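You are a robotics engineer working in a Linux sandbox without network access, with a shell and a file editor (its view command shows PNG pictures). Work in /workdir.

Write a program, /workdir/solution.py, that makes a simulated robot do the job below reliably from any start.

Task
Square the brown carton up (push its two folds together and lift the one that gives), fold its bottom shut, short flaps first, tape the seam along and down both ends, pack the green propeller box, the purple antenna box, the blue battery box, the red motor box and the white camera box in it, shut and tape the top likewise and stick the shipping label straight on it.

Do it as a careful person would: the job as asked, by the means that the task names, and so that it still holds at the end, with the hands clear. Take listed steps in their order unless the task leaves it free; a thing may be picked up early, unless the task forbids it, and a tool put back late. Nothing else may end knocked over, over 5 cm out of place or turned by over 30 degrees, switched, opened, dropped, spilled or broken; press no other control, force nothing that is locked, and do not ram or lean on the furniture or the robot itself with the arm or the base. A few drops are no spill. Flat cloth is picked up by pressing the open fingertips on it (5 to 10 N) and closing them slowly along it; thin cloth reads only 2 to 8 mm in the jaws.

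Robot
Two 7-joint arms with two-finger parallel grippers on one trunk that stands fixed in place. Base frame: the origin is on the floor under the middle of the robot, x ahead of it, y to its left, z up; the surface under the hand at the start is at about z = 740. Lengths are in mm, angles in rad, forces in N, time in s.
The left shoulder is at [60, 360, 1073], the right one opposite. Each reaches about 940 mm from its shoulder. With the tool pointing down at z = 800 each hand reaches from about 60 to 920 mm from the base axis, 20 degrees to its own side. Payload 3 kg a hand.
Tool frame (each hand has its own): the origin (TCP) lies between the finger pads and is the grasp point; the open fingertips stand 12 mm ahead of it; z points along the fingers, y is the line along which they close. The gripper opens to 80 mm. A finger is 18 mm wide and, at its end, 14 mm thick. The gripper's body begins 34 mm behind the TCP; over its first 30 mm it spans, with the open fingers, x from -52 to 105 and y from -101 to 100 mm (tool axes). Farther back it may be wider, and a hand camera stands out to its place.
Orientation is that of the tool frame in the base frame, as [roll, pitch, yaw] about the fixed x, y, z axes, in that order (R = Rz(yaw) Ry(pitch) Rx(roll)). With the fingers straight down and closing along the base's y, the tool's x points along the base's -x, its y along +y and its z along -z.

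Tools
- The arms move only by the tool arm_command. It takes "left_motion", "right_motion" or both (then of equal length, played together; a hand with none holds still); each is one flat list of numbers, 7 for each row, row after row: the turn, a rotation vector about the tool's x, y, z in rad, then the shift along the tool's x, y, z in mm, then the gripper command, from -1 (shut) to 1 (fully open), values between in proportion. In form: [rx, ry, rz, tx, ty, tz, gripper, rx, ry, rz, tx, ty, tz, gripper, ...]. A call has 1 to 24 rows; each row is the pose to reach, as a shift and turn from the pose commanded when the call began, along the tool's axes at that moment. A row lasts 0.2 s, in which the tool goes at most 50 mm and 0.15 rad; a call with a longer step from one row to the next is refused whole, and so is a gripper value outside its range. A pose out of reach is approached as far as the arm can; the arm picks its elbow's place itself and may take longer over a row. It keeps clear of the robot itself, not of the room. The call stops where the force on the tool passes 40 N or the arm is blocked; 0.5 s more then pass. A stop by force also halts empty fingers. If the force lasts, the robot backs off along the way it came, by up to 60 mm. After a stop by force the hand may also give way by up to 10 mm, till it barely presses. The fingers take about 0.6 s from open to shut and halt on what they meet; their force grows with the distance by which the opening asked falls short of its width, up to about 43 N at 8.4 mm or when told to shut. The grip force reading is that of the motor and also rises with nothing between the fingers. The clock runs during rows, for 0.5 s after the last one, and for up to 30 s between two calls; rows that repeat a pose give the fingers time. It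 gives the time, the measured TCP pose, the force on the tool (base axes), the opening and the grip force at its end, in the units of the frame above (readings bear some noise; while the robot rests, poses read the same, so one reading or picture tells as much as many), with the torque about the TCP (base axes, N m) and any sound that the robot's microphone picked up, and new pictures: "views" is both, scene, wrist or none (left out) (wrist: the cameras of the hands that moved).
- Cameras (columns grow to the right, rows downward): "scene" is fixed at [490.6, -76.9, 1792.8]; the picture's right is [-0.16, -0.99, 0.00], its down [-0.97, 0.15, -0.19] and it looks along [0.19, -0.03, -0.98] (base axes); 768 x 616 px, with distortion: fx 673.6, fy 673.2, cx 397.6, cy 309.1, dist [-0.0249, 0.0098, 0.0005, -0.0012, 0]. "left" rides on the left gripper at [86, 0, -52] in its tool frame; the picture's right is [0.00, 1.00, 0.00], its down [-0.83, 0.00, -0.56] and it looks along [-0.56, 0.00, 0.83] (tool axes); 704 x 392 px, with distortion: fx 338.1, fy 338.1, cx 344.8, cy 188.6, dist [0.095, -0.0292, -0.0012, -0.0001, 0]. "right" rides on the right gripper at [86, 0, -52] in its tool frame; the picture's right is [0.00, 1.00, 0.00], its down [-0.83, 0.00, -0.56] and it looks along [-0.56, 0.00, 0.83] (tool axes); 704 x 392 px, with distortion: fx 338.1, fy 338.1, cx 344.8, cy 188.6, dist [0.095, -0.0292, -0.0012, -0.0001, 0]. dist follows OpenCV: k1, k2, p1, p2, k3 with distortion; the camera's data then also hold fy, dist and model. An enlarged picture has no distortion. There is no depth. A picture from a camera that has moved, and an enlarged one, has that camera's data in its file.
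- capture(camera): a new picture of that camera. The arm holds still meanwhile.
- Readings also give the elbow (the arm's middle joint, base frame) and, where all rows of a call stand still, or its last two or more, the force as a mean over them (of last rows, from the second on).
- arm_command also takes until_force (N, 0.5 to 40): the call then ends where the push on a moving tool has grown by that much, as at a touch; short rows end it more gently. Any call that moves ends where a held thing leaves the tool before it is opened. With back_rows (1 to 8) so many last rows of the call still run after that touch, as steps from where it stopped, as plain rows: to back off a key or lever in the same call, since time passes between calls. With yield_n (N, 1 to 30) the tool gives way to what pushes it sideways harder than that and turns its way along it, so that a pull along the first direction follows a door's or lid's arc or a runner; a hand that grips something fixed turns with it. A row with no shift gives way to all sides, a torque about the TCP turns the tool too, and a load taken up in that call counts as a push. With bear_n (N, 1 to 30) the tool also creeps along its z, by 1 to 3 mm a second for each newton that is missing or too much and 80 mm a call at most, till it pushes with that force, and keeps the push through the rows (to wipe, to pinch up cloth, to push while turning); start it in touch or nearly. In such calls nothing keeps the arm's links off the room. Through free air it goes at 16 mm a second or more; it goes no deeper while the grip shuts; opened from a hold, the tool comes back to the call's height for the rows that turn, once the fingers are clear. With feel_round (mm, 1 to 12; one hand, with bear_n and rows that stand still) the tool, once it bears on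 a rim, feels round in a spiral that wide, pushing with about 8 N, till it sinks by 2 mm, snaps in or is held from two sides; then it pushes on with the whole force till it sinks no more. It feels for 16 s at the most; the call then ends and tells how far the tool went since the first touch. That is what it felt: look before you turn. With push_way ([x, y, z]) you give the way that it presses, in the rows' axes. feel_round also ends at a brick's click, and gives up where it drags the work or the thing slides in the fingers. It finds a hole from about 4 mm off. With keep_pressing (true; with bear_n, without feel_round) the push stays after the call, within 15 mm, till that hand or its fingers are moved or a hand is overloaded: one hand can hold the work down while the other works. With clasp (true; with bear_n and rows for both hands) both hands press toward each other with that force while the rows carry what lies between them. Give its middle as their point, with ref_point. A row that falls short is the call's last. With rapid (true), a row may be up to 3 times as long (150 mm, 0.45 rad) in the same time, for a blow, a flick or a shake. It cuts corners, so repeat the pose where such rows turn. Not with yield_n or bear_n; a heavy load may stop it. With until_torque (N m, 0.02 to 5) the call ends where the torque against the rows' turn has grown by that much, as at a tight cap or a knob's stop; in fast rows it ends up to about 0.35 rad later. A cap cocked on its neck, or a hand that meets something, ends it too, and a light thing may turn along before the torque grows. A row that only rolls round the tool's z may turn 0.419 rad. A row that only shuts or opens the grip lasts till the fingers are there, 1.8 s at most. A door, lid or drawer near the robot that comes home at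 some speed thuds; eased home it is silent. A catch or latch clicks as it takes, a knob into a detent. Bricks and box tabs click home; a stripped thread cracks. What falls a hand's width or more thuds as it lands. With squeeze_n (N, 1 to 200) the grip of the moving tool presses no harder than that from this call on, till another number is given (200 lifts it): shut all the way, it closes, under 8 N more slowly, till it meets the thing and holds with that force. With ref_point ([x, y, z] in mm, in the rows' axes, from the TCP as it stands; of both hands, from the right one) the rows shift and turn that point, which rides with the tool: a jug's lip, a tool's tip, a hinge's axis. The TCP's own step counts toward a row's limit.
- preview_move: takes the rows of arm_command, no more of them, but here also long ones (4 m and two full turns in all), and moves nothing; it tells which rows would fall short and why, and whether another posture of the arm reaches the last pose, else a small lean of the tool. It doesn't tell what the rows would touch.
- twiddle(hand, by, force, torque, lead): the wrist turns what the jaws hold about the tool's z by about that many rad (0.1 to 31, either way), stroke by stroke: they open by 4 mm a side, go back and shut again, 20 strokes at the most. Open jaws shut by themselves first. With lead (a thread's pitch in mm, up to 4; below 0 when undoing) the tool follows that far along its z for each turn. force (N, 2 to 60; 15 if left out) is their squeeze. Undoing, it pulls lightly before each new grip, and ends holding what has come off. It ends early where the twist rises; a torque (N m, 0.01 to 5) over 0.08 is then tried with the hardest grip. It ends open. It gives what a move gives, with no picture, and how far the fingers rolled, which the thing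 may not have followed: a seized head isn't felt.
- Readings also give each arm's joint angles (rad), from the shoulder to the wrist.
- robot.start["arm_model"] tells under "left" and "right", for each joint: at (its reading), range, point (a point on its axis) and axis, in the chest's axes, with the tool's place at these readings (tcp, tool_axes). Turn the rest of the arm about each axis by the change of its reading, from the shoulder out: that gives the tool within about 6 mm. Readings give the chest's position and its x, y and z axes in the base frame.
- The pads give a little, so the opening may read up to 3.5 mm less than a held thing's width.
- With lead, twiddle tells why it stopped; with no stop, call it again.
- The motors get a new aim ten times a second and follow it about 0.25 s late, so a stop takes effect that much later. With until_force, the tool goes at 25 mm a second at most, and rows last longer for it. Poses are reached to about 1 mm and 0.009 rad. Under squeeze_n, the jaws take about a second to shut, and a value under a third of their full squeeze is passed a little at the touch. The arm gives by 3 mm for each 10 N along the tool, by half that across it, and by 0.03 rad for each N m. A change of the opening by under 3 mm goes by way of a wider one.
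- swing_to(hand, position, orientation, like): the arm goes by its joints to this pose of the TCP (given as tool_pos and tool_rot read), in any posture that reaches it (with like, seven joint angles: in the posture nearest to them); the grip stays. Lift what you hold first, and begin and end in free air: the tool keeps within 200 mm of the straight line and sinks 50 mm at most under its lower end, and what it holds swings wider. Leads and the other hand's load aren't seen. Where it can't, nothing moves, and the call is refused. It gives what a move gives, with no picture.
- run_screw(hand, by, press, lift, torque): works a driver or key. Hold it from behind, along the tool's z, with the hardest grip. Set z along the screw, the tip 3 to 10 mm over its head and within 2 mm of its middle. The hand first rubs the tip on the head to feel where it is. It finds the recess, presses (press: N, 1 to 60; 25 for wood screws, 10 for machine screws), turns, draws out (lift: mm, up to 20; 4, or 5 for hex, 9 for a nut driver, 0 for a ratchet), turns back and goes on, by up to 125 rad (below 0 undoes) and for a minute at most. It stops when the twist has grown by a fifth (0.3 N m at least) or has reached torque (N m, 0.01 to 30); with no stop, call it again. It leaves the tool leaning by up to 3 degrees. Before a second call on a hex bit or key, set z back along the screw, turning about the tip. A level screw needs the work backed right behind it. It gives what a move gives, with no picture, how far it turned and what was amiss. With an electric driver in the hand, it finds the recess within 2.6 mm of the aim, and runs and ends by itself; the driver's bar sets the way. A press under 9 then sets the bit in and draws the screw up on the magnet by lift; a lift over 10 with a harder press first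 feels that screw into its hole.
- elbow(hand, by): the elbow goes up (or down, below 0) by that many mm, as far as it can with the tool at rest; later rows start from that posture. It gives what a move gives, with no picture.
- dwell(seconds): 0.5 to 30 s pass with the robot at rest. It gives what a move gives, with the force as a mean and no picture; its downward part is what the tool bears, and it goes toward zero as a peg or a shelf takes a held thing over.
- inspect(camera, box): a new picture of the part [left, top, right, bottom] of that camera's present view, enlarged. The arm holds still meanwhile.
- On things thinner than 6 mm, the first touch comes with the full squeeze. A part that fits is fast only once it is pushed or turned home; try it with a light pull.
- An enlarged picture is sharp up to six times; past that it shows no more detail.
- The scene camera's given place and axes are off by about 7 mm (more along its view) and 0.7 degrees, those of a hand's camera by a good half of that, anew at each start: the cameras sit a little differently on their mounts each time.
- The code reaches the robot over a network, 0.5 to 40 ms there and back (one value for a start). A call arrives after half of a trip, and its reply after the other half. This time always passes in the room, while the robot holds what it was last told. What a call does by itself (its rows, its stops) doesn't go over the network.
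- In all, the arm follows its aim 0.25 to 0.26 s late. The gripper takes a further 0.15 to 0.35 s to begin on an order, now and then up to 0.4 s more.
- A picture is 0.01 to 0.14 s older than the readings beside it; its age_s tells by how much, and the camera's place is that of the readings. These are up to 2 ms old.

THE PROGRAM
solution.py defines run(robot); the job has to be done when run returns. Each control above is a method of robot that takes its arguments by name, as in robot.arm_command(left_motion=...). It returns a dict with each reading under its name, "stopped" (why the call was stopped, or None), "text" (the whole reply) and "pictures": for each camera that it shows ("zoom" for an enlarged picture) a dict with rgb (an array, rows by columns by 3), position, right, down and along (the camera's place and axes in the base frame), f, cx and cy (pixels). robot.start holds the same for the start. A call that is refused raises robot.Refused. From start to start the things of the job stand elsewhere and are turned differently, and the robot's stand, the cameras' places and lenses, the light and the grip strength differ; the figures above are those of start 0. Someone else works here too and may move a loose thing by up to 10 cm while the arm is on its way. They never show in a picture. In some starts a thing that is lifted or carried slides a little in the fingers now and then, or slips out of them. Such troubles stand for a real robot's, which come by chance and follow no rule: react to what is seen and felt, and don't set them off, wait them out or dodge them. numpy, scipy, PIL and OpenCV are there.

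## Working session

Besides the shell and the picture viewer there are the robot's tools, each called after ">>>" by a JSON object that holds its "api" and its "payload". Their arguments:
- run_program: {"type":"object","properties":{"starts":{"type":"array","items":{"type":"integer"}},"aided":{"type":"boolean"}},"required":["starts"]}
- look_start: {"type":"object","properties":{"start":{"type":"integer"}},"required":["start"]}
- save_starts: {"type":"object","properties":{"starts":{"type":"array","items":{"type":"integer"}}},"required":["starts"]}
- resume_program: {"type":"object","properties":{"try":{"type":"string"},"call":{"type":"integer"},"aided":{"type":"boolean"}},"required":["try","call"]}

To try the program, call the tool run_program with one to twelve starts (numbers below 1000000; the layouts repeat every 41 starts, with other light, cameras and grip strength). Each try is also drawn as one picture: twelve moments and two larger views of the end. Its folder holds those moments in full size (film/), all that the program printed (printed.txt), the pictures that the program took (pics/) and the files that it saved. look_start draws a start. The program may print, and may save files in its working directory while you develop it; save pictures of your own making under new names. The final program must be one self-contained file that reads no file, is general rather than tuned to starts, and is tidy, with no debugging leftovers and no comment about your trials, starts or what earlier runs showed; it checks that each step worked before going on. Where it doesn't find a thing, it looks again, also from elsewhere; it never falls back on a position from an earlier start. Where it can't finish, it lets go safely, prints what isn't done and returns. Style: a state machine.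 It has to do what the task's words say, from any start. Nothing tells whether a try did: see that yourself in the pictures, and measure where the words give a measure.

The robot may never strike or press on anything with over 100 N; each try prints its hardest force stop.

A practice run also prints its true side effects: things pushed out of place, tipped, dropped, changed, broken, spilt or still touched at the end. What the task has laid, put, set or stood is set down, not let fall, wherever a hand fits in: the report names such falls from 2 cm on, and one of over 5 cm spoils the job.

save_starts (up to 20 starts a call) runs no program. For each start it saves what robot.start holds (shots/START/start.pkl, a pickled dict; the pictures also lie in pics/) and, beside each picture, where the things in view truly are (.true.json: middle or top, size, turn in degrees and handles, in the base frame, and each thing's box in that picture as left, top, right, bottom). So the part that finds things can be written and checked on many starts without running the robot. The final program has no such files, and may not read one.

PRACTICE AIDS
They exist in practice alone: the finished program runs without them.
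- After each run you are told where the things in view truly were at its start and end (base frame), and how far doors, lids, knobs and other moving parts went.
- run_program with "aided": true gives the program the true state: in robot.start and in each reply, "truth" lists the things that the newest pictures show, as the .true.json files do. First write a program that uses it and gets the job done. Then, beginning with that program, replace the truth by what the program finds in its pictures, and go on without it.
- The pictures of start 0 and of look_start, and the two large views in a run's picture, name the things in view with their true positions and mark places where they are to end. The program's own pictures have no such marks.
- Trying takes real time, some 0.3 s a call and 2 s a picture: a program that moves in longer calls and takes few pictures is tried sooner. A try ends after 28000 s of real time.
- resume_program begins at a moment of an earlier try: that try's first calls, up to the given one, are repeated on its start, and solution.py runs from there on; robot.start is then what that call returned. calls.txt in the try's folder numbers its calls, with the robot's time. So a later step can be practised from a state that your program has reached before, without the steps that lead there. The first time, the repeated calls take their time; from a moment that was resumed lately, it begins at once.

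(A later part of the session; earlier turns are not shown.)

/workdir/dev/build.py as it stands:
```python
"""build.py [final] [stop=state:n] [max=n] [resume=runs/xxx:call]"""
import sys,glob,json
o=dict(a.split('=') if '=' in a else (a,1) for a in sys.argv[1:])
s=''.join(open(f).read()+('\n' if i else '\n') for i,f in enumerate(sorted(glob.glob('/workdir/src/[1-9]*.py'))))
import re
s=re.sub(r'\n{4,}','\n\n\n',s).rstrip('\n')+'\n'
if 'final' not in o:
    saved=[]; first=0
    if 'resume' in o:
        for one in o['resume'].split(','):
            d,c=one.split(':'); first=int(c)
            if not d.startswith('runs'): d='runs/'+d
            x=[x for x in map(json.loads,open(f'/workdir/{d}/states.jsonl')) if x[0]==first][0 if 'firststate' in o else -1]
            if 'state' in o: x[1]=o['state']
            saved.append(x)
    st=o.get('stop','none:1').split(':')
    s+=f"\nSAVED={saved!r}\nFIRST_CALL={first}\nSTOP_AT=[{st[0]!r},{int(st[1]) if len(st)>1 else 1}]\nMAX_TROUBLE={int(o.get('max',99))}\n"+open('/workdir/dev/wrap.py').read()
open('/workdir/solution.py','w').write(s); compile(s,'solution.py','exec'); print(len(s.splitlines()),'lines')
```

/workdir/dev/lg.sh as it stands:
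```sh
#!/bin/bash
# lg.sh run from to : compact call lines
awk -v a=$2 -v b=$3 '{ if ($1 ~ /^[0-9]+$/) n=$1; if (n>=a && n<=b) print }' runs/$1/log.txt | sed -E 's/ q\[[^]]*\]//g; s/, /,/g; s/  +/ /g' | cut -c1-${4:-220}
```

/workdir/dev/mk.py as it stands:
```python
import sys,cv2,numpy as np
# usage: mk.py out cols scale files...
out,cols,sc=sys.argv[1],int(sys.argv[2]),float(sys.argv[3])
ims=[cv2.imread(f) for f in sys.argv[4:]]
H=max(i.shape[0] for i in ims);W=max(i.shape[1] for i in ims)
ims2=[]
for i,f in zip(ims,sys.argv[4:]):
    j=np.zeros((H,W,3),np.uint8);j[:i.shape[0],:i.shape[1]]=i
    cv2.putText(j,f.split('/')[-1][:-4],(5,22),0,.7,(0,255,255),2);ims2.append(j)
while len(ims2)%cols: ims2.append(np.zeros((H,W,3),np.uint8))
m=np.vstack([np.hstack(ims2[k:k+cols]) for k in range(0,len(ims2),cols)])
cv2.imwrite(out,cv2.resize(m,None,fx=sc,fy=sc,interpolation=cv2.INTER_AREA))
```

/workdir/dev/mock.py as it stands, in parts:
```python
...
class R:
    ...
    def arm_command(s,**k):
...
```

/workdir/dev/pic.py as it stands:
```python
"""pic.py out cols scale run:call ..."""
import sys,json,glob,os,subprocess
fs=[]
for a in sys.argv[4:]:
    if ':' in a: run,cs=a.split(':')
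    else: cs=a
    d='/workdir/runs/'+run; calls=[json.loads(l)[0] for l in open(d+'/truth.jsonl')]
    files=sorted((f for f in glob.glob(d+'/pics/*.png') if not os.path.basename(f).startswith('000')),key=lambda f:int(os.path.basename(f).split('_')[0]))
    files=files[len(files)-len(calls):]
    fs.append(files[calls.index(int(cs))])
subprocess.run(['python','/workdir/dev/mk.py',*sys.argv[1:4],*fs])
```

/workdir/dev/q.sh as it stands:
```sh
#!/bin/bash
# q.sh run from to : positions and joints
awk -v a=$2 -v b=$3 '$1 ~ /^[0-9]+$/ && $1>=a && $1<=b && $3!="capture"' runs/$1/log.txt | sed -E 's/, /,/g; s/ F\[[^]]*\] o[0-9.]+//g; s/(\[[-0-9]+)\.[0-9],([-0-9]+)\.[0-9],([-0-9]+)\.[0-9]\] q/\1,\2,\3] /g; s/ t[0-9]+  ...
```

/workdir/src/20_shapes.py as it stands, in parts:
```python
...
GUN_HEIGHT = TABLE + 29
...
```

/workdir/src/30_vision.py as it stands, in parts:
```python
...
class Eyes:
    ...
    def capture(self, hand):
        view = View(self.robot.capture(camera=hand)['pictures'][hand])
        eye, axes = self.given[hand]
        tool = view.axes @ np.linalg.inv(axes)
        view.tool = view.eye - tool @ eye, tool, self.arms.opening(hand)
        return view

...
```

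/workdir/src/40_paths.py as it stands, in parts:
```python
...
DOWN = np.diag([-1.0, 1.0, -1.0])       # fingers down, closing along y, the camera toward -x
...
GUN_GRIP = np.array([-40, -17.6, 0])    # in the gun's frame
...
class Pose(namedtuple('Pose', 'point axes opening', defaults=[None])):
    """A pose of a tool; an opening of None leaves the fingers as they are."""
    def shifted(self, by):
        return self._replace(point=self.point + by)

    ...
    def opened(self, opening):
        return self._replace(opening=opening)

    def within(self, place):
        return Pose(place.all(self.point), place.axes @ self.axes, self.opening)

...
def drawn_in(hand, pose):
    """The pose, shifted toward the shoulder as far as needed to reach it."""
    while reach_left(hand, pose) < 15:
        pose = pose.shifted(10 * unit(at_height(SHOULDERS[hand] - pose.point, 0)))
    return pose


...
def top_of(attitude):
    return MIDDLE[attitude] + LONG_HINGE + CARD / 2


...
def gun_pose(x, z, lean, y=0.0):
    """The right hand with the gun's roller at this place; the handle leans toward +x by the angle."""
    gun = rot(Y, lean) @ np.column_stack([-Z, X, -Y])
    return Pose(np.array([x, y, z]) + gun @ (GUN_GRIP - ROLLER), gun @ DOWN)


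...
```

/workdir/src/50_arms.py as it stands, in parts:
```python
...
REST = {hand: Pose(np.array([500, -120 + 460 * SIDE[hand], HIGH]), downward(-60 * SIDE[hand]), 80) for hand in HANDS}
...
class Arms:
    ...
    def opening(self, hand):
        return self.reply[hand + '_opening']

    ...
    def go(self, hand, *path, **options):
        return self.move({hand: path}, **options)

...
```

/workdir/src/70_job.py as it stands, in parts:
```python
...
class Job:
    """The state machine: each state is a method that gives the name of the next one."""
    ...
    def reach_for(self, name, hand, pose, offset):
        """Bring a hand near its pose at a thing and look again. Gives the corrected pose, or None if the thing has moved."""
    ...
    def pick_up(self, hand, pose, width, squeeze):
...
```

```bash
cd /workdir && export OMP_NUM_THREADS=1; ls runs/054_start25/film; python dev/pic.py /tmp/a.png 2 1 054_start25:307 308 325 326; tail -30 runs/054_start25/printed.txt
```

```text
00_0s.png
01_38s.png
02_64s.png
03_95s.png
04_123s.png
05_161s.png
06_205s.png
07_260s.png
08_326s.png
09_425s.png
10_531s.png
11_625s.png
square: stopped in row 20 (right hand): the force on the tool passed its limit at 40 N (the readings are from after the stop); the commanded pose is now the measured one
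pack: stopped in row 5 (left hand): the held thing left the tool; the commanded pose is now the measured one
fold_longs: the long flaps do not go down
dev stop: fold_longs the long flaps do not go down call 334
end t 625 calls 334
```

View /tmp/a.png

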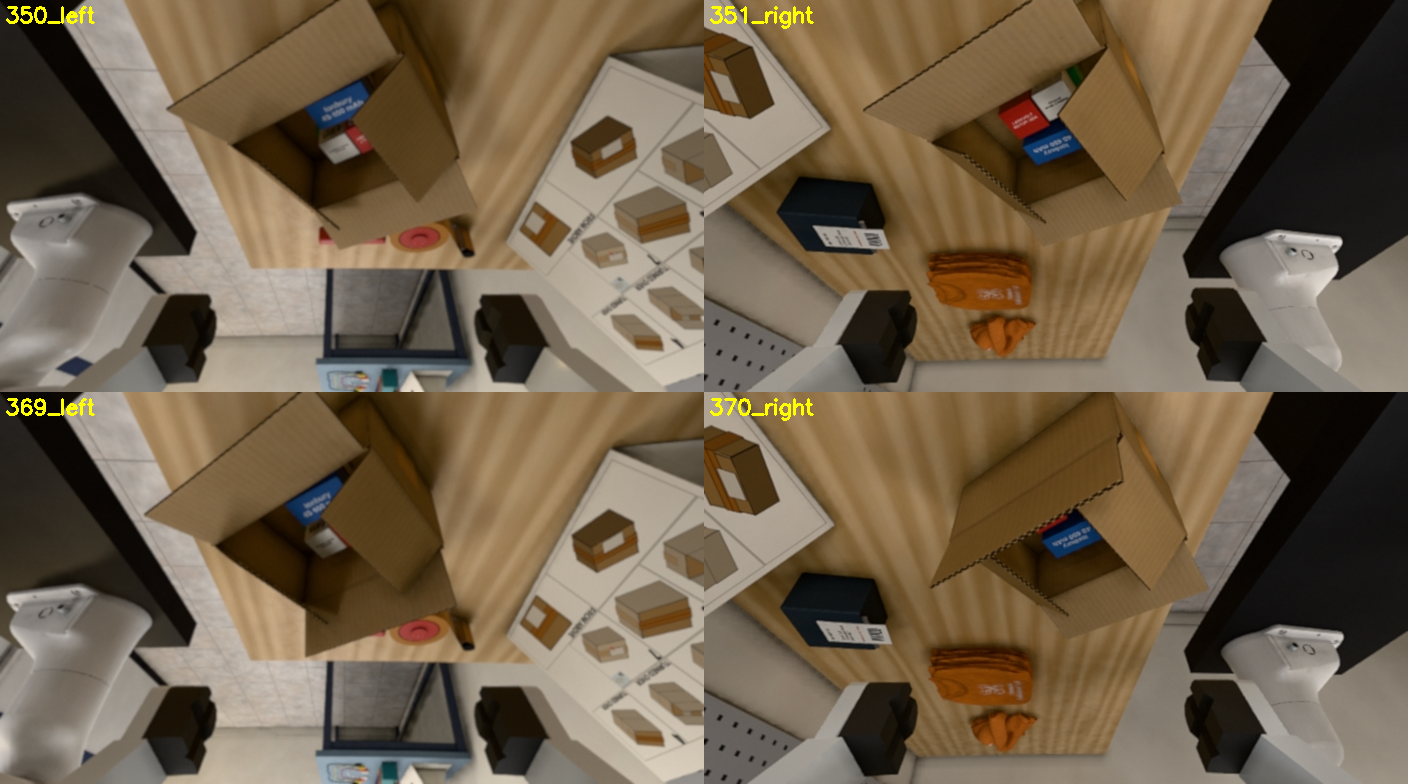

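```bash
cd /workdir && export OMP_NUM_THREADS=1; for r in 3 6 13 21 32 25; do echo "=== $r"; python dev/tp.py 054_start$r; done
```

```text
=== 3
-- inverted [ 495.2 -217.8]
(138,-65|10)F0,1 (130,-64|10)F1,-0 (122,-65|9)F3,1 (122,-65|9)F4,-0 (120,-36|9)F4,-0 RIP (120,-10|9)F5,0 RIP (102,12|3)F0,0 RIP (99,11|2)F0,1 (99,10|2)F1,7 (99,10|2)F1,9 (69,10|3)F2,12 RIP (40,10|2)F1,6 RIP (9,10|2)F1,11 RIP [L] [L] [L] (-26,10|-14)F1,10 RIP, RIP (-53,10|-28)F0,4 RIP, RIP (-51,10|-28)F-1,9 (-79,10|-40)F-1,3 RIP (-79,9|-40)F-1,7 (-102,10|-50)F0,6 RIP (-133,-13|-50)F0,0 (-124,-12|-50)F0,0 (-121,-12|-50)F-1,0 (-121,-13|-49)F-3,1 (-123,-15|-48)F-3,2 RIP (-121,-38|-49)F-2,2 RIP (-120,-64|-49)F-6,2 RIP (-126,-61|-28)F-11,10 SNAP (-150,-62|-29)F1,-0 (-62,60|0)F0,-1 [L]
-- upright [ 471.6 -227.1]
(141,-61|9)F1,0 (128,-65|11)F0,-0 (120,-66|10)F3,-0 RIP (122,-67|9)F4,-0 (120,-38|10)F5,0 RIP, SNAP, RIP (121,-12|9)F4,0 RIP (107,11|2)F3,8 RIP (97,12|3)F1,8 (71,11|2)F-0,7 RIP (39,12|3)F1,7 RIP (9,12|4)F2,14 RIP [L] [L] [L] (-26,11|-13)F1,7 RIP, RIP (-48,11|-28)F-1,9 RIP (-76,11|-40)F0,3 RIP (-75,12|-40)F-1,6 RIP (-102,11|-50)F-0,6 RIP (-133,-11|-50)F0,0 (-122,-14|-50)F-0,1 (-122,-15|-49)F-3,0 (-121,-16|-49)F-5,2 RIP (-122,-41|-49)F-4,1 RIP (-119,-65|-49)F-5,1 SNAP, RIP (-127,-63|-28)F-15,12o23 (-152,-64|-28)F-1,-0 (-60,60|-0)F0,-0 SNAP [L]
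=== 6
-- inverted [ 507.9 -183.9]
(141,-63|9)F1,1 (128,-64|10)F1,-0 (120,-65|10)F3,1 (121,-65|9)F3,-0 (120,-36|9)F4,0 (118,-10|10)F3,1 (107,12|1)F4,4 RIP (102,13|1)F6,7o23 (74,10|1)F5,6o26 (45,10|0)F6,5o30 (47,10|-0)F6,7o30 (19,6|-0)F8,4o34 (19,6|-0)F7,7o34 [L] [L] [L] (-28,4|-13)F-0,1 (-28,0|-13)F-0,1 (-29,-1|-13)F-0,1 (-29,-3|-14)F1,-0 (-29,-6|-13)F-0,1 (-27,-9|-14)F1,0 (-29,-11|-13)F1,0 (-29,-14|-13)F-0,-0
=== 13
-- inverted [ 536.8 -180.6]
(135,-62|10)F-1,-0 (131,-66|10)F1,0 (120,-68|10)F3,0 (121,-68|9)F5,1 (122,-41|8)F4,1 RIP (119,-13|10)F4,0 (108,11|2)F3,7 RIP (101,12|2)F2,8 (72,11|3)F1,12 RIP (43,11|3)F1,13 RIP (14,11|3)F1,10 RIP [L] [L] [L] (-24,11|-14)F1,7 RIP, RIP (-48,11|-28)F-1,12 RIP (-78,10|-39)F0,4 RIP (-76,11|-40)F-1,8 (-103,11|-50)F-0,3 RIP (-101,11|-50)F0,5 (-132,-12|-50)F-0,2 (-123,-16|-50)F-2,-0 (-121,-17|-49)F-5,2 RIP (-122,-41|-49)F-3,1 RIP (-122,-68|-49)F-4,1 (-129,-65|-28)F-12,7 (-149,-66|-29)F-0,0 (-54,59|-0)F0,1 SNAP [L]
-- upright [ 531.3 -190.2]
(145,-66|9)F-0,1 (127,-65|11)F0,0 (119,-65|10)F2,1 RIP (117,-65|9)F5,-1 (117,-36|9)F4,1 RIP, SNAP, RIP (119,-11|9)F3,0 RIP (101,12|3)F1,7 RIP (96,12|3)F1,7 (66,12|3)F1,9 RIP (37,11|2)F1,9 RIP (3,12|3)F1,5 RIP (5,12|3)F1,9 [L] [L] [L] (-28,11|-13)F1,10 RIP, RIP (-51,11|-28)F-1,7 RIP (-81,11|-39)F-1,4 RIP (-79,11|-40)F1,5 (-106,11|-50)F-0,4 RIP (-135,-11|-49)F0,-0 (-126,-12|-49)F1,-0 (-126,-13|-49)F-3,-0 (-125,-14|-49)F-5,1 RIP (-124,-36|-49)F-4,1 RIP (-125,-63|-49)F-4,1 RIP, SNAP, RIP (-132,-61|-27)F-16,13o23 RIP, SNAP (-153,-63|-29)F-0,1 (-60,61|-0)F-0,-1 [L]
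=== 21
-- inverted [ 541.8 -190.5]
(140,-58|9)F0,0 (131,-65|10)F-0,-0 (120,-67|9)F3,2 (118,-66|9)F4,1 (116,-36|10)F4,-1 RIP (117,-11|9)F4,-0 RIP (105,11|2)F4,8 RIP (98,12|2)F2,9 (64,12|3)F0,7 RIP (35,12|3)F1,8 RIP (6,12|3)F2,10 RIP [L] [L] [L] (-29,12|-14)F1,9 RIP, RIP (-54,11|-28)F1,7 RIP, RIP (-79,12|-41)F-0,7 RIP (-106,11|-50)F-0,4 RIP (-138,-11|-49)F1,-1 (-127,-12|-49)F-1,0 (-127,-14|-49)F-0,1 (-123,-14|-49)F-3,0 (-125,-40|-48)F-4,2 RIP (-124,-65|-48)F-4,1 (-129,-60|-28)F-13,10o23 SNAP (-153,-63|-29)F-0,-0 (-58,57|0)F-1,-0 [L]
-- upright [ 528.  -193.4]
(139,-62|9)F-0,2 (128,-65|11)F-0,1 (121,-68|9)F2,0 (119,-67|9)F4,1 RIP (119,-38|9)F4,-0 SNAP, RIP (118,-13|9)F5,-0 RIP (109,9|0)F6,6 RIP (107,9|-0)F7,8o23 (76,9|1)F7,5o26 (76,7|1)F7,5o26 (77,6|0)F6,8o26 (50,5|-1)F8,6o30 (24,5|-1)F8,7o34 [L] [L] [L] (-27,1|-14)F0,-0 (-28,-1|-14)F-1,0 (-29,-4|-13)F1,0 (-27,-6|-14)F-0,0 (-28,-9|-14)F-0,0 (-28,-11|-14)F1,-1 (-28,-13|-13)F-0,-0 (-29,-15|-13)F1,-0
=== 32
-- inverted [ 554.6 -178.3]
(140,-62|9)F-1,0 (130,-63|10)F-0,1 (121,-64|10)F3,-1 (120,-64|9)F3,0 (119,-36|9)F4,0 (115,-9|10)F3,-1 (99,11|3)F0,-1 (97,11|2)F0,-1 (97,9|2)F-0,1 (96,8|3)F0,7 (96,8|3)F1,8 (70,7|1)F2,7 (41,7|2)F1,10 (14,7|1)F4,12 [L] [L] [L] (-24,6|-15)F4,1o24 (-22,5|-15)F3,3o24 (-21,4|-16)F4,9o24 (-49,6|-29)F4,7o27 (-80,2|-40)F-0,5o24 (-78,2|-41)F-0,6o24 (-107,-0|-50)F-0,4o24 (-135,-21|-50)F-0,-0 (-127,-13|-49)F0,0 (-123,-13|-50)F0,1 (-121,-12|-50)F-1,1 (-119,-11|-50)F-3,-0 (-119,-13|-49)F-4,0 (-118,-39|-49)F-3,0 (-115,-63|-49)F-4,1 (-122,-60|-28)F-12,13o25 (-151,-62|-29)F-1,1o23 (-65,59|0)F-0,0 [L]
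-- inverted [ 551.7 -176.6]
(137,-64|9)F-0,-1 (130,-64|11)F1,1 (124,-66|9)F4,0 (121,-66|10)F4,1 (120,-66|9)F3,0 (119,-36|9)F4,1 (117,-10|9)F5,0o23 (101,9|2)F0,-0 (96,10|3)F0,0 (95,9|3)F-0,6 (95,8|3)F1,11 (66,8|3)F1,7 (37,8|3)F1,10 (7,8|3)F1,9 [L] [L] [L] (-26,7|-15)F5,6o23 (-52,6|-29)F0,7 (-77,5|-40)F0,5 (-106,5|-50)F-0,6 (-134,-17|-50)F1,0 (-126,-12|-50)F-0,0 (-125,-12|-49)F0,0 (-122,-13|-49)F1,0 (-120,-13|-49)F-3,-0 (-119,-14|-49)F-1,0 (-116,-13|-49)F-4,0 RIP (-117,-39|-49)F-2,1 (-116,-39|-49)F-3,1 RIP (-112,-63|-50)F-4,1o23 (-121,-62|-28)F-9,2o25 (-150,-63|-28)F-1,1o23 (-60,60|-0)F0,0 SNAP [L]
=== 25
-- inverted [516.1 -68.2]
(144,-60|9)F-1,0 (129,-66|11)F0,-1 (123,-67|9)F4,0 (123,-41|9)F4,1 RIP (122,-14|9)F4,0 RIP (115,7|-0)F7,3 RIP (113,7|-1)F8,6 (111,7|-0)F8,7 (85,9|-2)F10,13o25 (53,9|-1)F11,5o29 (55,8|-2)F11,9o29 (17,14|-1)F3,22o32 [L] [L] [L] (-23,13|-14)F1,9 RIP, RIP (-47,12|-28)F-0,7 RIP (-76,12|-40)F-1,7 RIP, RIP (-99,12|-51)F0,8 RIP (-128,-8|-50)F0,0 (-122,-17|-49)F-3,1 RIP (-121,-17|-49)F-5,1 (-123,-43|-48)F-4,0 RIP (-121,-68|-49)F-5,1 (-131,-65|-27)F-16,12 (-152,-66|-28)F1,-1 (-58,56|-1)F-1,1 SNAP [L]
```

```bash
cd /workdir && export OMP_NUM_THREADS=1; grep -n 'MOUNT\|rec gun\|REC gun' runs/054_start32/log.txt | cut -c1-220; for r in 3 6 13 21 25 36 17; do grep -h 'rec gun\|REC gun' runs/054_start$r/log.txt | cut -c1-170; done; bash dev/lg.sh 054_start32 167 196 250; ls runs/054_start32/film
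```

```text
3:     MOUNT0 left True [0.09, -0.0, -0.13] [-0.9, -2.3, 6.2]
5:     MOUNT0 right True [-0.13, 0.0, 0.19] [0.1, 0.2, 0.7]
22:     MOUNT left [-0.42, 0.47, -0.48] [-0.8, -2.3, 6.2]
23:     MOUNT right [-0.26, -0.1, 0.1] [0.1, 0.2, 0.7]
28:     rec gun True [789.6, -552.7, 12.1] err [0.6, -0.7, 0.1] cpu 0.3 true ([789.0, -552.0, 769.0], 12.0, 0)
298:     rec gun True [789.2, -551.1, 11.9] err [0.2, 0.9, -0.1] cpu 0.2 true ([789.0, -552.0, 769.0], 12.0, 0)
393:     rec gun True [790.4, -546.8, 12.3] err [-0.6, 1.2, 0.3] cpu 0.3 true ([791.0, -548.0, 769.0], 12.0, 0)
     rec gun True [583.3, -493.9, -1.8] err [2.3, 0.1, 0.2] cpu 0.3 true ([581.0, -494.0, 769.0], -2.0, 0)
     rec gun True [581.4, -493.4, -1.7] err [0.4, 0.6, 0.3] cpu 0.3 true ([581.0, -494.0, 769.0], -2.0, 0)
     rec gun True [582.3, -493.9, -1.8] err [0.3, 1.1, 0.2] cpu 0.2 true ([582.0, -495.0, 769.0], -2.0, 0)
     rec gun True [672.5, -641.0, 11.3] err [1.5, 1.0, 0.3] cpu 0.3 true ([671.0, -642.0, 769.0], 11.0, 0)
     rec gun True [670.5, -641.2, 11.5] err [-0.5, 0.8, 0.5] cpu 0.2 true ([671.0, -642.0, 769.0], 11.0, 0)
     rec gun True [754.9, -458.4, -8.0] err [2.9, 0.6, -0.0] cpu 0.8 true ([752.0, -459.0, 769.0], -8.0, 0)
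     rec gun True [754.2, -456.7, -7.8] err [2.2, 2.3, 0.2] cpu 0.3 true ([752.0, -459.0, 769.0], -8.0, 0)
     rec gun True [753.1, -457.5, -8.4] err [-0.9, 0.5, -0.4] cpu 0.2 true ([754.0, -458.0, 769.0], -8.0, 0)
     rec gun True [625.0, -504.0, 18.8] err [0.0, 1.0, -0.2] cpu 0.3 true ([625.0, -505.0, 769.0], 19.0, 0)
     rec gun True [626.6, -503.1, 19.0] err [1.6, 1.9, -0.0] cpu 0.2 true ([625.0, -505.0, 769.0], 19.0, 0)
     rec gun True [626.0, -499.3, 19.1] err [-1.0, 0.7, 0.1] cpu 0.2 true ([627.0, -500.0, 769.0], 19.0, 0)
     rec gun True [621.0, -340.9, 1.4] err [1.0, 1.1, 0.4] cpu 0.8 true ([620.0, -342.0, 769.0], 1.0, 0)
     rec gun True [619.3, -340.9, 1.1] err [-0.7, 1.1, 0.1] cpu 0.2 true ([620.0, -342.0, 769.0], 1.0, 0)
     rec gun True [632.9, -656.7, 8.4] err [-2.1, 1.3, 0.4] cpu 0.3 true ([635.0, -658.0, 769.0], 8.0, 0)
     rec gun True [633.7, -656.7, 8.5] err [-1.3, 1.3, 0.5] cpu 0.2 true ([635.0, -658.0, 769.0], 8.0, 0)
   REC gun True [799.2, -511.7, 8.7] err [999.0] cpu 0.3 true []
     rec gun True [802.5, -512.9, 8.5] err [-0.5, 2.1, 0.5] cpu 0.2 true ([803.0, -515.0, 769.0], 8.0, 0)
   REC gun False [802.5, -512.9, 8.5] err [999.0] cpu 0.4 true ([726.0, -414.0, 789.0], 145.0, 90)
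   REC gun False [802.5, -512.9, 8.5] err [999.0] cpu 0.4 true ([726.0, -414.0, 789.0], 145.0, 90)
   REC gun False [802.5, -512.9, 8.5] err [999.0] cpu 0.4 true ([726.0, -414.0, 789.0], 145.0, 90)
   REC gun False [802.5, -512.9, 8.5] err [999.0] cpu 0.4 true ([726.0, -414.0, 789.0], 145.0, 90)
   REC gun False [802.5, -512.9, 8.5] err [999.0] cpu 0.2 true ([726.0, -414.0, 789.0], 145.0, 90)
167 t325 fold_longs:1885 | (l F[-3.0,2.0,13.0]) | R [687.4,-300.8,1068.3] F[0.6,0.0,-0.2] o6.1
STATE take_gun call 167 t 325
168 t326 take_gun:1892>reach_for:1587>travel:1509>travel:1227>rise:1200 | (l F[-3.0,2.0,12.0]) | R [688.5,-301.2,1109.3] F[0.1,-0.1,-1.7] o6.1
169 t331 take_gun:1892>reach_for:1587>travel:1509>travel:1232 | (l F[-3.0,1.0,13.0]) | R [751.9,-579.7,899.4] F[-0.6,0.5,0.4] o60.0
170 t332 elbow take_gun:1892>reach_for:1587>travel:1509>travel:1242 | (l F[-3.0,0.0,13.0]) | R [752.0,-580.3,900.1] F[0.4,0.2,-0.3] o60.0 TEXT right hand OOR: row 1
171 t332 capture take_gun:1892>reach_for:1588>find:1577>look:739>capture:732 right
 sure [789.2,-551.1,11.9] e0.69 c0.87 s0.87
 sure [789.2,-551.1,11.9] e0.69 c0.87 s0.87
 sure [789.2,-551.1,11.9] e0.69 c0.87 s0.87
 sure [789.2,-551.1,11.9] e0.69 c0.87 s0.87
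 rec gun True [789.2,-551.1,11.9] err [0.2,0.9,-0.1] cpu 0.2 true ([789.0,-552.0,769.0],12.0,0)
172 t333 take_gun:1895>pick_up:1600 | (l F[-3.0,1.0,12.0]) | R [754.2,-574.3,804.8] F[0.6,-0.1,0.2] o60.0
173 t334 take_gun:1895>pick_up:1601 | (l F[-2.0,1.0,13.0]) | R [753.4,-576.3,794.6] F[0.5,-0.4,-0.7] o60.0
174 t336 take_gun:1895>pick_up:1602 | (l F[-3.0,1.0,14.0]) | R [752.4,-576.5,768.9] F[1.5,-0.9,0.9] o60.0
175 t338 take_gun:1895>pick_up:1604>grip:1189 | (l F[-3.0,2.0,14.0]) | R [752.4,-576.2,768.5] F[1.1,-0.8,0.1] o22.3
176 t342 take_gun:1896 | (l F[-2.0,1.0,13.0]) | R [497.5,-580.3,1107.4] F[0.1,0.4,-4.0] o22.3
STATE tape call 176 t 342
177 t347 tape:1921 | (l F[-5.0,-0.0,13.0]) | R [745.0,-111.1,1031.3] F[-1.0,0.6,-4.1] o22.3 TEXT the right upper arm leant on something,up to 10 N
178 t348 tape:1923 | (l F[-3.0,1.0,14.0]) | R [737.3,-109.2,1028.2] F[0.2,-0.7,-3.8] o22.3 TEXT the right upper arm leant on something,up to 10 N
179 t350 tape:1925>roll:1912 | (l F[-2.0,1.0,14.0]) | R [727.2,-112.3,1027.9] F[2.6,1.1,-5.1] o22.3
180 t351 tape:1925>roll:1912 | (l F[-4.0,3.0,13.0]) | R [724.5,-113.4,1029.2] F[2.9,0.5,-4.0] o22.3
181 t353 tape:1925>roll:1912 | (l F[-2.0,1.0,14.0]) | R [723.2,-114.1,1057.2] F[3.3,1.4,-4.3] o22.3
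182 t354 tape:1925>roll:1912 | (l F[-3.0,1.0,14.0]) | R [721.6,-113.6,1083.1] F[3.1,1.3,-4.8] o22.4
183 t357 tape:1927 | (l F[-2.0,2.0,13.0]) | R [686.8,-126.7,1109.9] F[0.2,-0.3,-5.0] o21.9
184 t358 tape:1930>roll:1912 | (l F[-2.0,1.0,13.0]) | R [682.4,-128.3,1109.8] F[0.3,0.2,-4.8] o21.9
185 t360 tape:1930>roll:1912 | (l F[-2.0,0.0,13.0]) | R [682.0,-128.1,1108.3] F[-0.5,0.5,-3.6] o21.9
186 t361 tape:1930>roll:1912 | (l F[-2.0,1.0,12.0]) | R [682.6,-128.4,1107.0] F[0.6,-0.5,3.0] o21.9
187 t362 tape:1930>roll:1912 | (l F[-2.0,1.0,14.0]) | R [682.6,-128.5,1106.9] F[0.7,-0.3,3.2] o21.9
188 t364 tape:1930>roll:1912 | (l F[-2.0,1.0,13.0]) | R [655.2,-138.2,1106.7] F[1.4,0.8,2.7] o21.9
189 t366 tape:1930>roll:1912 | (l F[-2.0,1.0,13.0]) | R [628.7,-148.4,1106.6] F[1.3,0.8,5.7] o21.9
190 t367 tape:1930>roll:1912 | (l F[-2.0,2.0,13.0]) | R [602.4,-158.0,1106.5] F[3.8,0.8,8.1] o21.9
191 t372 tape:1933 | L [542.1,-115.7,945.2] F[-0.3,-0.7,0.1] o49.8 | (r F[1.0,0.0,8.0])
192 t373 tape:1935 | L [543.4,-116.9,941.3] F[-0.1,0.4,-0.1] o49.8 | (r F[2.0,-0.0,9.0])
193 t374 tape:1936 | L [542.9,-117.1,931.1] F[-1.7,2.2,21.4] o50.4 | (r F[1.0,-1.0,8.0])
194 t377 tape:1939>roll:1912 | (l F[-1.0,-0.0,21.0]) | R [518.1,-188.1,1108.7] F[3.7,1.9,-3.5] o24.1
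195 t378 tape:1939>roll:1912 | (l F[-2.0,-1.0,21.0]) | R [518.2,-188.0,1107.5] F[2.2,2.7,-1.1] o24.1
196 t380 tape:1939>roll:1912 | (l F[-0.0,0.0,22.0]) | R [517.4,-189.1,1106.8] F[3.3,1.5,4.5] o24.1
00_0s.png
01_36s.png
02_80s.png
03_104s.png
04_139s.png
05_174s.png
06_245s.png
07_304s.png
08_377s.png
09_471s.png
10_651s.png
11_724s.png
```

```bash
cd /workdir && export OMP_NUM_THREADS=1; python -c "
from PIL import Image
im=Image.open('runs/054_start32/film/08_377s.png'); print(im.size)"; bash dev/lg.sh 054_start32 215 240 200 | grep -v '^ sure' | grep 'capture\|FIT\|STATE\|cover'; bash dev/q.sh 054_start32 176 196
```

```text
(640, 400)
STATE check_tape call 218 t 421
222 t431 capture check_tape:1957>pictures_from:1513>look:739>capture:732 left
223 t431 capture check_tape:1957>pictures_from:1513>look:739>capture:732 right
 FIT inv [554.3,-173.0,21.0] [90,90,90,90] sk3 ev 0.62 cpu 0 true y-160 t90 mid[553.5,-172.0] bbf=53.1 btf=6.4 bw=92.6 fbf=53.4 lbf=93.8 lw=87.4 rbf=93.4 rw=87.4
 tape_cover 0.25
 tape_cover 0.00
 tape_cover 0.20
 tape_cover 0.00
STATE fold_longs call 223 t 431
226 t434 capture fold_longs:1851>locate_carton:1546>pictures_from:1513>look:739>capture:732 left
227 t434 capture fold_longs:1851>locate_carton:1546>pictures_from:1513>look:739>capture:732 right
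 FIT inv [554.2,-172.2,20.4] [88,96,53,53] sk4 ev 0.60 cpu 2 true y-160 t90 mid[553.5,-172.0] bbf=53.1 bw=92.6 fbf=53.4 lbf=93.8 lw=87.4 rbf=93.4 rw=87.4
236 t454 capture fold_longs:1877>pictures_from:1513>look:739>capture:732 left
176 take_gun | (l F[-2.0,1.0,13.0]) | R [497,-580,1107] [0.09,-0.23,-0.52,2.19,-0.13,1.16,-0.56]
177 tape | (l F[-5.0,-0.0,13.0]) | R [745,-111,1031] [0.14,0.98,-0.18,1.09,1.55,1.92,1.21] TEXT the right upper arm leant on something,up to 10 N
178 tape | (l F[-3.0,1.0,14.0]) | R [737,-109,1028] [0.15,0.96,-0.18,1.13,1.54,1.92,1.21] TEXT the right upper arm leant on something,up to 10 N
179 tape | (l F[-2.0,1.0,14.0]) | R [727,-112,1027] [0.16,0.91,-0.19,1.22,1.53,1.91,1.16]
180 tape | (l F[-4.0,3.0,13.0]) | R [724,-113,1029] [0.16,0.89,-0.19,1.24,1.53,1.91,1.15]
181 tape | (l F[-2.0,1.0,14.0]) | R [723,-114,1057] [0.16,0.84,-0.18,1.26,1.53,1.91,1.18]
182 tape | (l F[-3.0,1.0,14.0]) | R [721,-113,1083] [0.15,0.8,-0.18,1.27,1.52,1.91,1.22]
183 tape | (l F[-2.0,2.0,13.0]) | R [686,-126,1109] [0.15,0.65,-0.18,1.46,1.49,1.92,1.06]
184 tape | (l F[-2.0,1.0,13.0]) | R [682,-128,1109] [0.15,0.63,-0.18,1.48,1.48,1.92,1.04]
185 tape | (l F[-2.0,0.0,13.0]) | R [682,-128,1108] [0.15,0.63,-0.18,1.48,1.48,1.92,1.04]
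186 tape | (l F[-2.0,1.0,12.0]) | R [682,-128,1107] [0.15,0.64,-0.18,1.48,1.48,1.93,1.04]
187 tape | (l F[-2.0,1.0,14.0]) | R [682,-128,1106] [0.15,0.64,-0.18,1.48,1.48,1.93,1.04]
188 tape | (l F[-2.0,1.0,13.0]) | R [655,-138,1106] [0.15,0.55,-0.19,1.61,1.46,1.93,0.98]
189 tape | (l F[-2.0,1.0,13.0]) | R [628,-148,1106] [0.15,0.48,-0.2,1.73,1.43,1.93,0.93]
190 tape | (l F[-2.0,2.0,13.0]) | R [602,-158,1106] [0.15,0.4,-0.2,1.84,1.4,1.94,0.89]
191 tape | L [542,-115,945] [0.05,0.54,0.76,1.96,2.22,0.31,0.34] | (r F[1.0,0.0,8.0])
192 tape | L [543,-116,941] [0.06,0.55,0.74,1.95,2.25,0.32,0.32] | (r F[2.0,-0.0,9.0])
193 tape | L [542,-117,931] [0.08,0.57,0.72,1.95,2.28,0.36,0.28] | (r F[1.0,-1.0,8.0])
194 tape | (l F[-1.0,-0.0,21.0]) | R [518,-188,1108] [0.12,0.18,-0.23,2.14,1.29,1.92,0.51]
195 tape | (l F[-2.0,-1.0,21.0]) | R [518,-188,1107] [0.12,0.18,-0.23,2.14,1.29,1.93,0.5]
196 tape | (l F[-0.0,0.0,22.0]) | R [517,-189,1106] [0.12,0.18,-0.23,2.14,1.29,1.93,0.49]
```

View /workdir/runs/054_start32/film/08_377s.png

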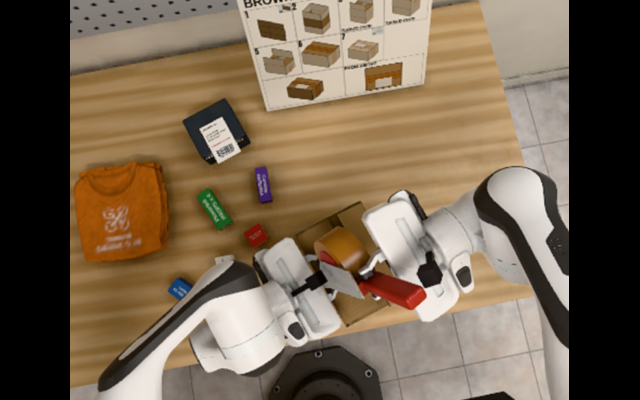

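```bash
cd /workdir && export OMP_NUM_THREADS=1; python - <<'E'
s=open('dev/build.py').read()
if "'exp' in o" not in s:
    s=s.replace("    st=o.get('stop'","    if 'exp' in o: s+='\\n'+open('/workdir/dev/'+o['exp']).read()\n    st=o.get('stop'")
    open('dev/build.py','w').write(s)
E
cat > dev/e1.py <<'E'
def _truth(j, tag):
    r = j.robot.capture(camera='scene')
    g = [t for t in r.get('truth', []) if t['name'].startswith('red tape')]
    print(tag, g, np.round(j.arms.pose('right').point, 1), j.arms.reply['right_torque'], j.arms.reply['right_grasp_force'], j.arms.opening('right'))
    j.robot.capture(camera='right')
def exp(self):
    arms = self.arms
    grasp = Pose(GUN_GRIP + GUN_HEIGHT * Z, DOWN, 60)
    pose = self.reach_for('gun', 'right', grasp.within(self.table.places['gun']), 130 * Z)
    self.pick_up('right', pose, 22, 200)
    _truth(self, 'gripped')
    arms.go('right', pose.shifted(30 * Z).opened(0), step=30, loaded=True)
    _truth(self, 'lifted')
    arms.go('right', drawn_in('right', pose.shifted(280 * Z).opened(0)), Pose(REST['right'].point, pose.axes), step=30, loaded=True)
    _truth(self, 'rest')
    attitude, place, _, _ = self.carton
    arms.go('right', drawn_in('right', gun_pose(50, top_of(attitude) + 60, 0, -150).within(place)))
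    _truth(self, 'upright')
    print(Rotation.from_matrix(arms.pose('right').axes).as_euler('xyz', degrees=True))
Job.exp = exp
E
python dev/build.py exp=e1.py resume=054_start32:167 state=exp
```

```text
2228 lines
```

>>> {"api": "resume_program", "payload": {"try": "runs/054_start32", "call": 167, "aided": true}}

```text
start 32: the program ran to its end; ended at 373 s after 33 calls; force stops 0; side effects: none; picture: runs/055_start32/film.png
truly, at the start (base frame, mm): brown carton middle [674.0, -224.0, 742.0], turned -90.0 degrees; green propeller box middle [746.0, 134.0, 752.0], turned -65.0 degrees; brown carton inside top [630.0, -224.0, 818.0], turned -90.0 degrees; purple antenna box middle [889.0, -97.0, 753.0], turned 127.0 degrees; blue battery box middle [791.0, -4.0, 756.0], turned 56.0 degrees; red motor box middle [660.0, 40.0, 757.0], turned 112.0 degrees; white camera box middle [799.0, -88.0, 756.0], turned -174.0 degrees; shipping label middle [899.0, 79.0, 815.0], turned -71.0 degrees; brown carton back bottom flap middle [587.0, -374.0, 751.0], turned to 0.0 degrees (shut 90.0, open 0.0); brown carton front bottom flap middle [586.0, -224.0, 742.0], turned to 0.0 degrees (shut 90.0, open 0.0); brown carton left bottom flap middle [589.0, -194.0, 748.0], turned to 0.0 degrees (shut 90.0, open 0.0); folded orange t-shirt middle [785.0, 353.0, 792.0], turned -90.0 degrees; folded orange t-shirt middle [785.0, 348.0, 771.0], turned -89.0 degrees; brown carton back wall middle [675.0, -374.0, 751.0], turned to 178.0 degrees (shut 90.0, open 0.0); brown carton left wall middle [674.0, -194.0, 748.0], turned to 2.0 degrees (shut 90.0, open 0.0); folded orange t-shirt middle [785.0, 354.0, 750.0], turned -91.0 degrees
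truly, at the end (base frame, mm): brown carton middle [530.0, -104.0, 866.0], turned -160.0 degrees; green propeller box middle [746.0, 134.0, 752.0], turned -65.0 degrees; brown carton inside top [557.0, -176.0, 911.0], turned -160.0 degrees; purple antenna box middle [784.0, 2.0, 753.0], turned 90.0 degrees; blue battery box middle [556.0, 232.0, 756.0], turned 135.0 degrees; red motor box middle [660.0, 40.0, 757.0], turned 112.0 degrees; white camera box middle [606.0, 126.0, 756.0], turned 180.0 degrees; shipping label middle [899.0, 79.0, 815.0], turned -71.0 degrees; brown carton back bottom flap middle [567.0, -222.0, 940.0], turned to 53.3 degrees (shut 90.0, open 0.0); brown carton back wall middle [578.0, -250.0, 866.0], turned to 92.6 degrees (shut 90.0, open 0.0); brown carton right bottom flap middle [490.0, -203.0, 911.0], turned to 92.7 degrees (shut 90.0, open 0.0); folded orange t-shirt middle [785.0, 353.0, 792.0], turned -90.0 degrees; brown carton right wall middle [454.0, -214.0, 866.0], turned to 87.4 degrees (shut 90.0, open 0.0); folded orange t-shirt middle [785.0, 348.0, 771.0], turned -89.0 degrees
truly, parts that move: brown carton back bottom flap turns from 90 (shut) to 0 (open) degrees: 0 at the start, -0.1 to 90.4 on the way, 53.3 at the end; brown carton front bottom flap turns from 90 (shut) to 0 (open) degrees: 0 at the start, 0 to 90.4 on the way, 53.3 at the end; brown carton left bottom flap turns from 90 (shut) to 0 (open) degrees: 0 at the start, 0 to 172 on the way, 94.3 at the end; brown carton back wall turns from 90 (shut) to 0 (open) degrees: 178 at the start, 75.1 to 178 on the way, 92.6 at the end; brown carton left wall turns from 90 (shut) to 0 (open) degrees: 2 at the start, 2 to 104.9 on the way, 87.4 at the end; brown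 carton back top flap turns from 90 (shut) to 0 (open) degrees: 0 at the start, -0.4 to 6.2 on the way, 6.2 at the end; brown carton left top flap turns from 90 (shut) to 0 (open) degrees: 0 at the start, 0 to 0 on the way, 0 at the end; brown carton front top flap turns from 90 (shut) to 0 (open) degrees: 0 at the start, -4.3 to 1.6 on the way, -3.2 at the end
gripped [{'name': 'red tape gun', 'centre': [790.0, -552.0, 769.0], 'size': [307.0, 125.0, 58.0], 'yaw': 12.0, 'tilt': 0, 'foot_top_z': [740.0, 798.0], 'handles': [[702.0, -588.0, 769.0]]}] [ 753.1 -577.1  768. ] [0.13, 0.29, -0.03] 21.3 21.9
lifted [{'name': 'red tape gun', 'centre': [789.0, -552.0, 792.0], 'size': [307.0, 125.0, 58.0], 'yaw': 12.0, 'tilt': 9, 'foot_top_z': [739.0, 846.0], 'handles': [[702.0, -588.0, 807.0]]}] [ 753.3 -577.6  797.4] [-0.14, 0.18, -0.01] 20.7 21.9
rest [{'name': 'red tape gun', 'centre': [536.0, -556.0, 1097.0], 'size': [307.0, 125.0, 58.0], 'yaw': 12.0, 'tilt': 18, 'foot_top_z': [1021.0, 1173.0], 'handles': [[453.0, -591.0, 1126.0]]}] [ 501.5 -580.8 1108.9] [-0.13, 0.27, -0.02] 21.1 21.9
upright [{'name': 'red tape gun', 'centre': [696.0, -273.0, 1123.0], 'size': [307.0, 125.0, 58.0], 'yaw': 108.0, 'tilt': 108, 'foot_top_z': [968.0, 1279.0], 'handles': [[688.0, -306.0, 1212.0]]}] [ 683.4 -290.  1162.5] [-0.1, 0.05, 0.01] 20.6 21.7
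[  81.81837314  -89.2095287  -151.60463259]
Not done: tape the bottom, pack the green box, pack the purple box, pack the blue box, pack the red box, pack the white box, shut the top, tape the top, stick the label
end t 373 calls 200
```

```bash
cd /workdir && export OMP_NUM_THREADS=1; ls runs/055_start32/pics | tail -9; cd runs/055_start32/pics; python /workdir/dev/mk.py /tmp/a.png 2 1 $(ls *_right.png | tail -4); cd /workdir; grep -h grasp_force runs/054_start3/calls.txt | head -2; head -c 1500 runs/054_start3/calls.txt
```

```text
218_right.png
220_scene.json
220_scene.png
221_right.json
221_right.png
223_scene.json
223_scene.png
224_right.json
224_right.png
1 0.1 s capture
2 1.1 s capture
3 3.3 s arm_command
4 7.1 s arm_command
5 7.1 s capture
6 7.2 s capture
7 10.7 s arm_command
8 10.8 s capture
9 10.8 s capture
10 15.7 s arm_command
11 15.7 s capture
12 15.8 s capture
13 17.2 s arm_command
14 21.0 s arm_command
15 21.0 s capture
16 21.1 s capture
17 38.3 s arm_command
18 43.8 s arm_command
19 44.5 s arm_command
20 44.6 s capture
21 45.6 s arm_command
22 46.4 s arm_command
23 47.9 s arm_command
24 49.9 s arm_command
25 51.0 s arm_command
26 52.5 s arm_command
27 55.1 s arm_command
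28 55.8 s arm_command
29 58.1 s arm_command
30 59.7 s arm_command
31 60.6 s arm_command
32 62.1 s arm_command
33 62.2 s capture
34 64.7 s arm_command
35 69.2 s arm_command
36 69.3 s capture
37 70.2 s arm_command
38 71.0 s arm_command
39 72.5 s arm_command
40 74.7 s arm_command
41 75.8 s arm_command
42 77.3 s arm_command
43 79.9 s arm_command
44 80.7 s arm_command
45 82.9 s arm_command
46 84.5 s arm_command
47 85.2 s arm_command
48 86.2 s arm_command
49 86.2 s capture
50 88.1 s arm_command
51 91.0 s arm_command
52 91.0 s capture
53 91.1 s capture
54 92.4 s arm_command
55 96.0 s arm_command
56 96.7 s arm_command
57 98.5 s arm_command
58 103.8 s arm_command
59 104.6 s arm_command
60 106.3 s arm_command
61 109.2 s arm_command
62 109.2 s capture
63 109.3 s capture
64 110.7 s arm_command
65 112.6 s arm_command
66 112.6 s capture
67 112.7 s capture
68 113.9 s arm_command
69 116.1 s arm_command
70 116.1 s capture
71 116.2 s capture
72 118.3 s arm_command
73 1
```

View /tmp/a.png

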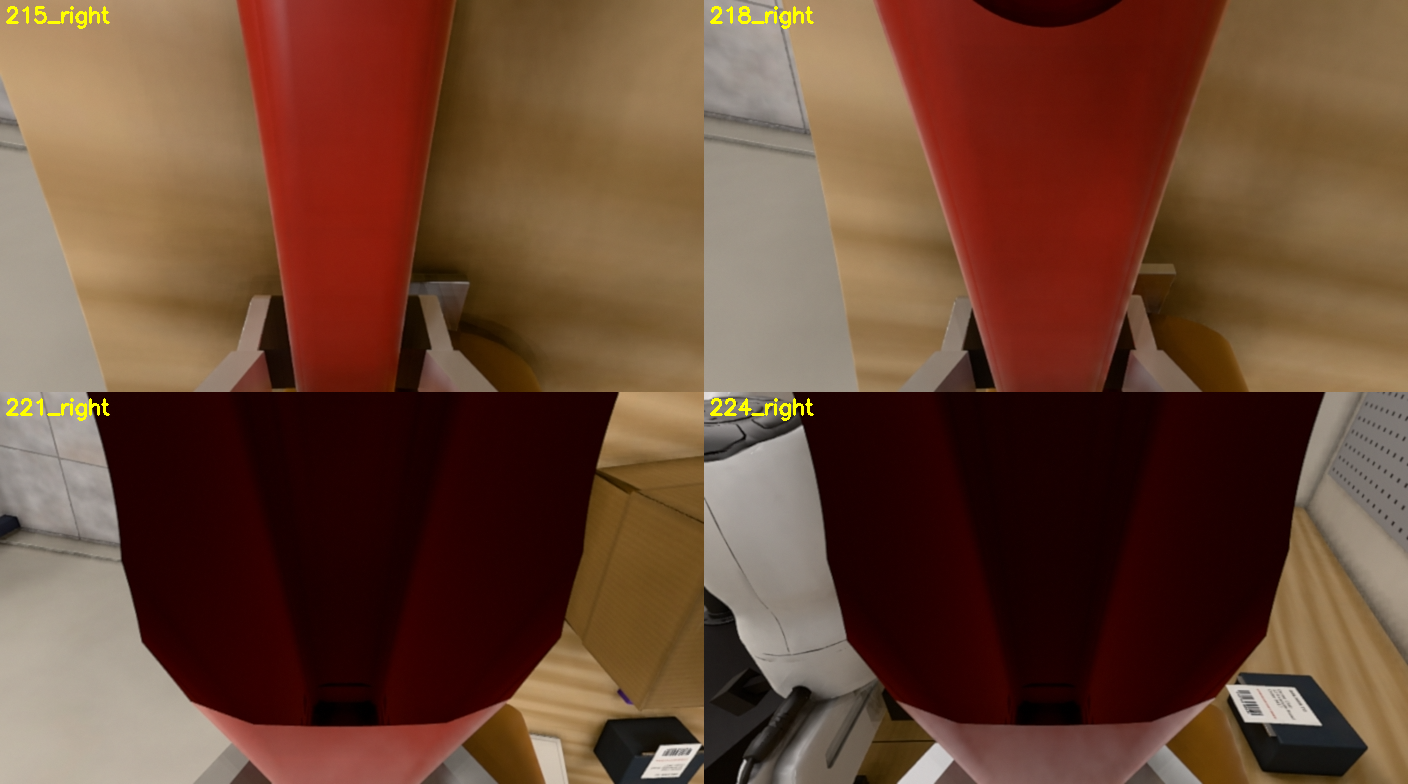

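```bash
cd /workdir && cat > solution.py <<'E'
import numpy as np
def run(robot):
    r = robot.arm_command(left_motion=[0,0,0,0,0,0,-1]*8, right_motion=[0,0,0,0,0,0,-1]*8)
    print(r['left_grasp_force'], r['right_grasp_force'])
E
ls start0/pics; ls /workdir; ls shots | head -3; ls /tmp/*.png | head -30
```

```text
000_left.json
000_left.png
000_right.json
000_right.png
000_scene.json
000_scene.png
dev
log.txt
pics
runs
shots
solution.py
src
start0
0
1
10
/tmp/a.png
/tmp/m.png
```

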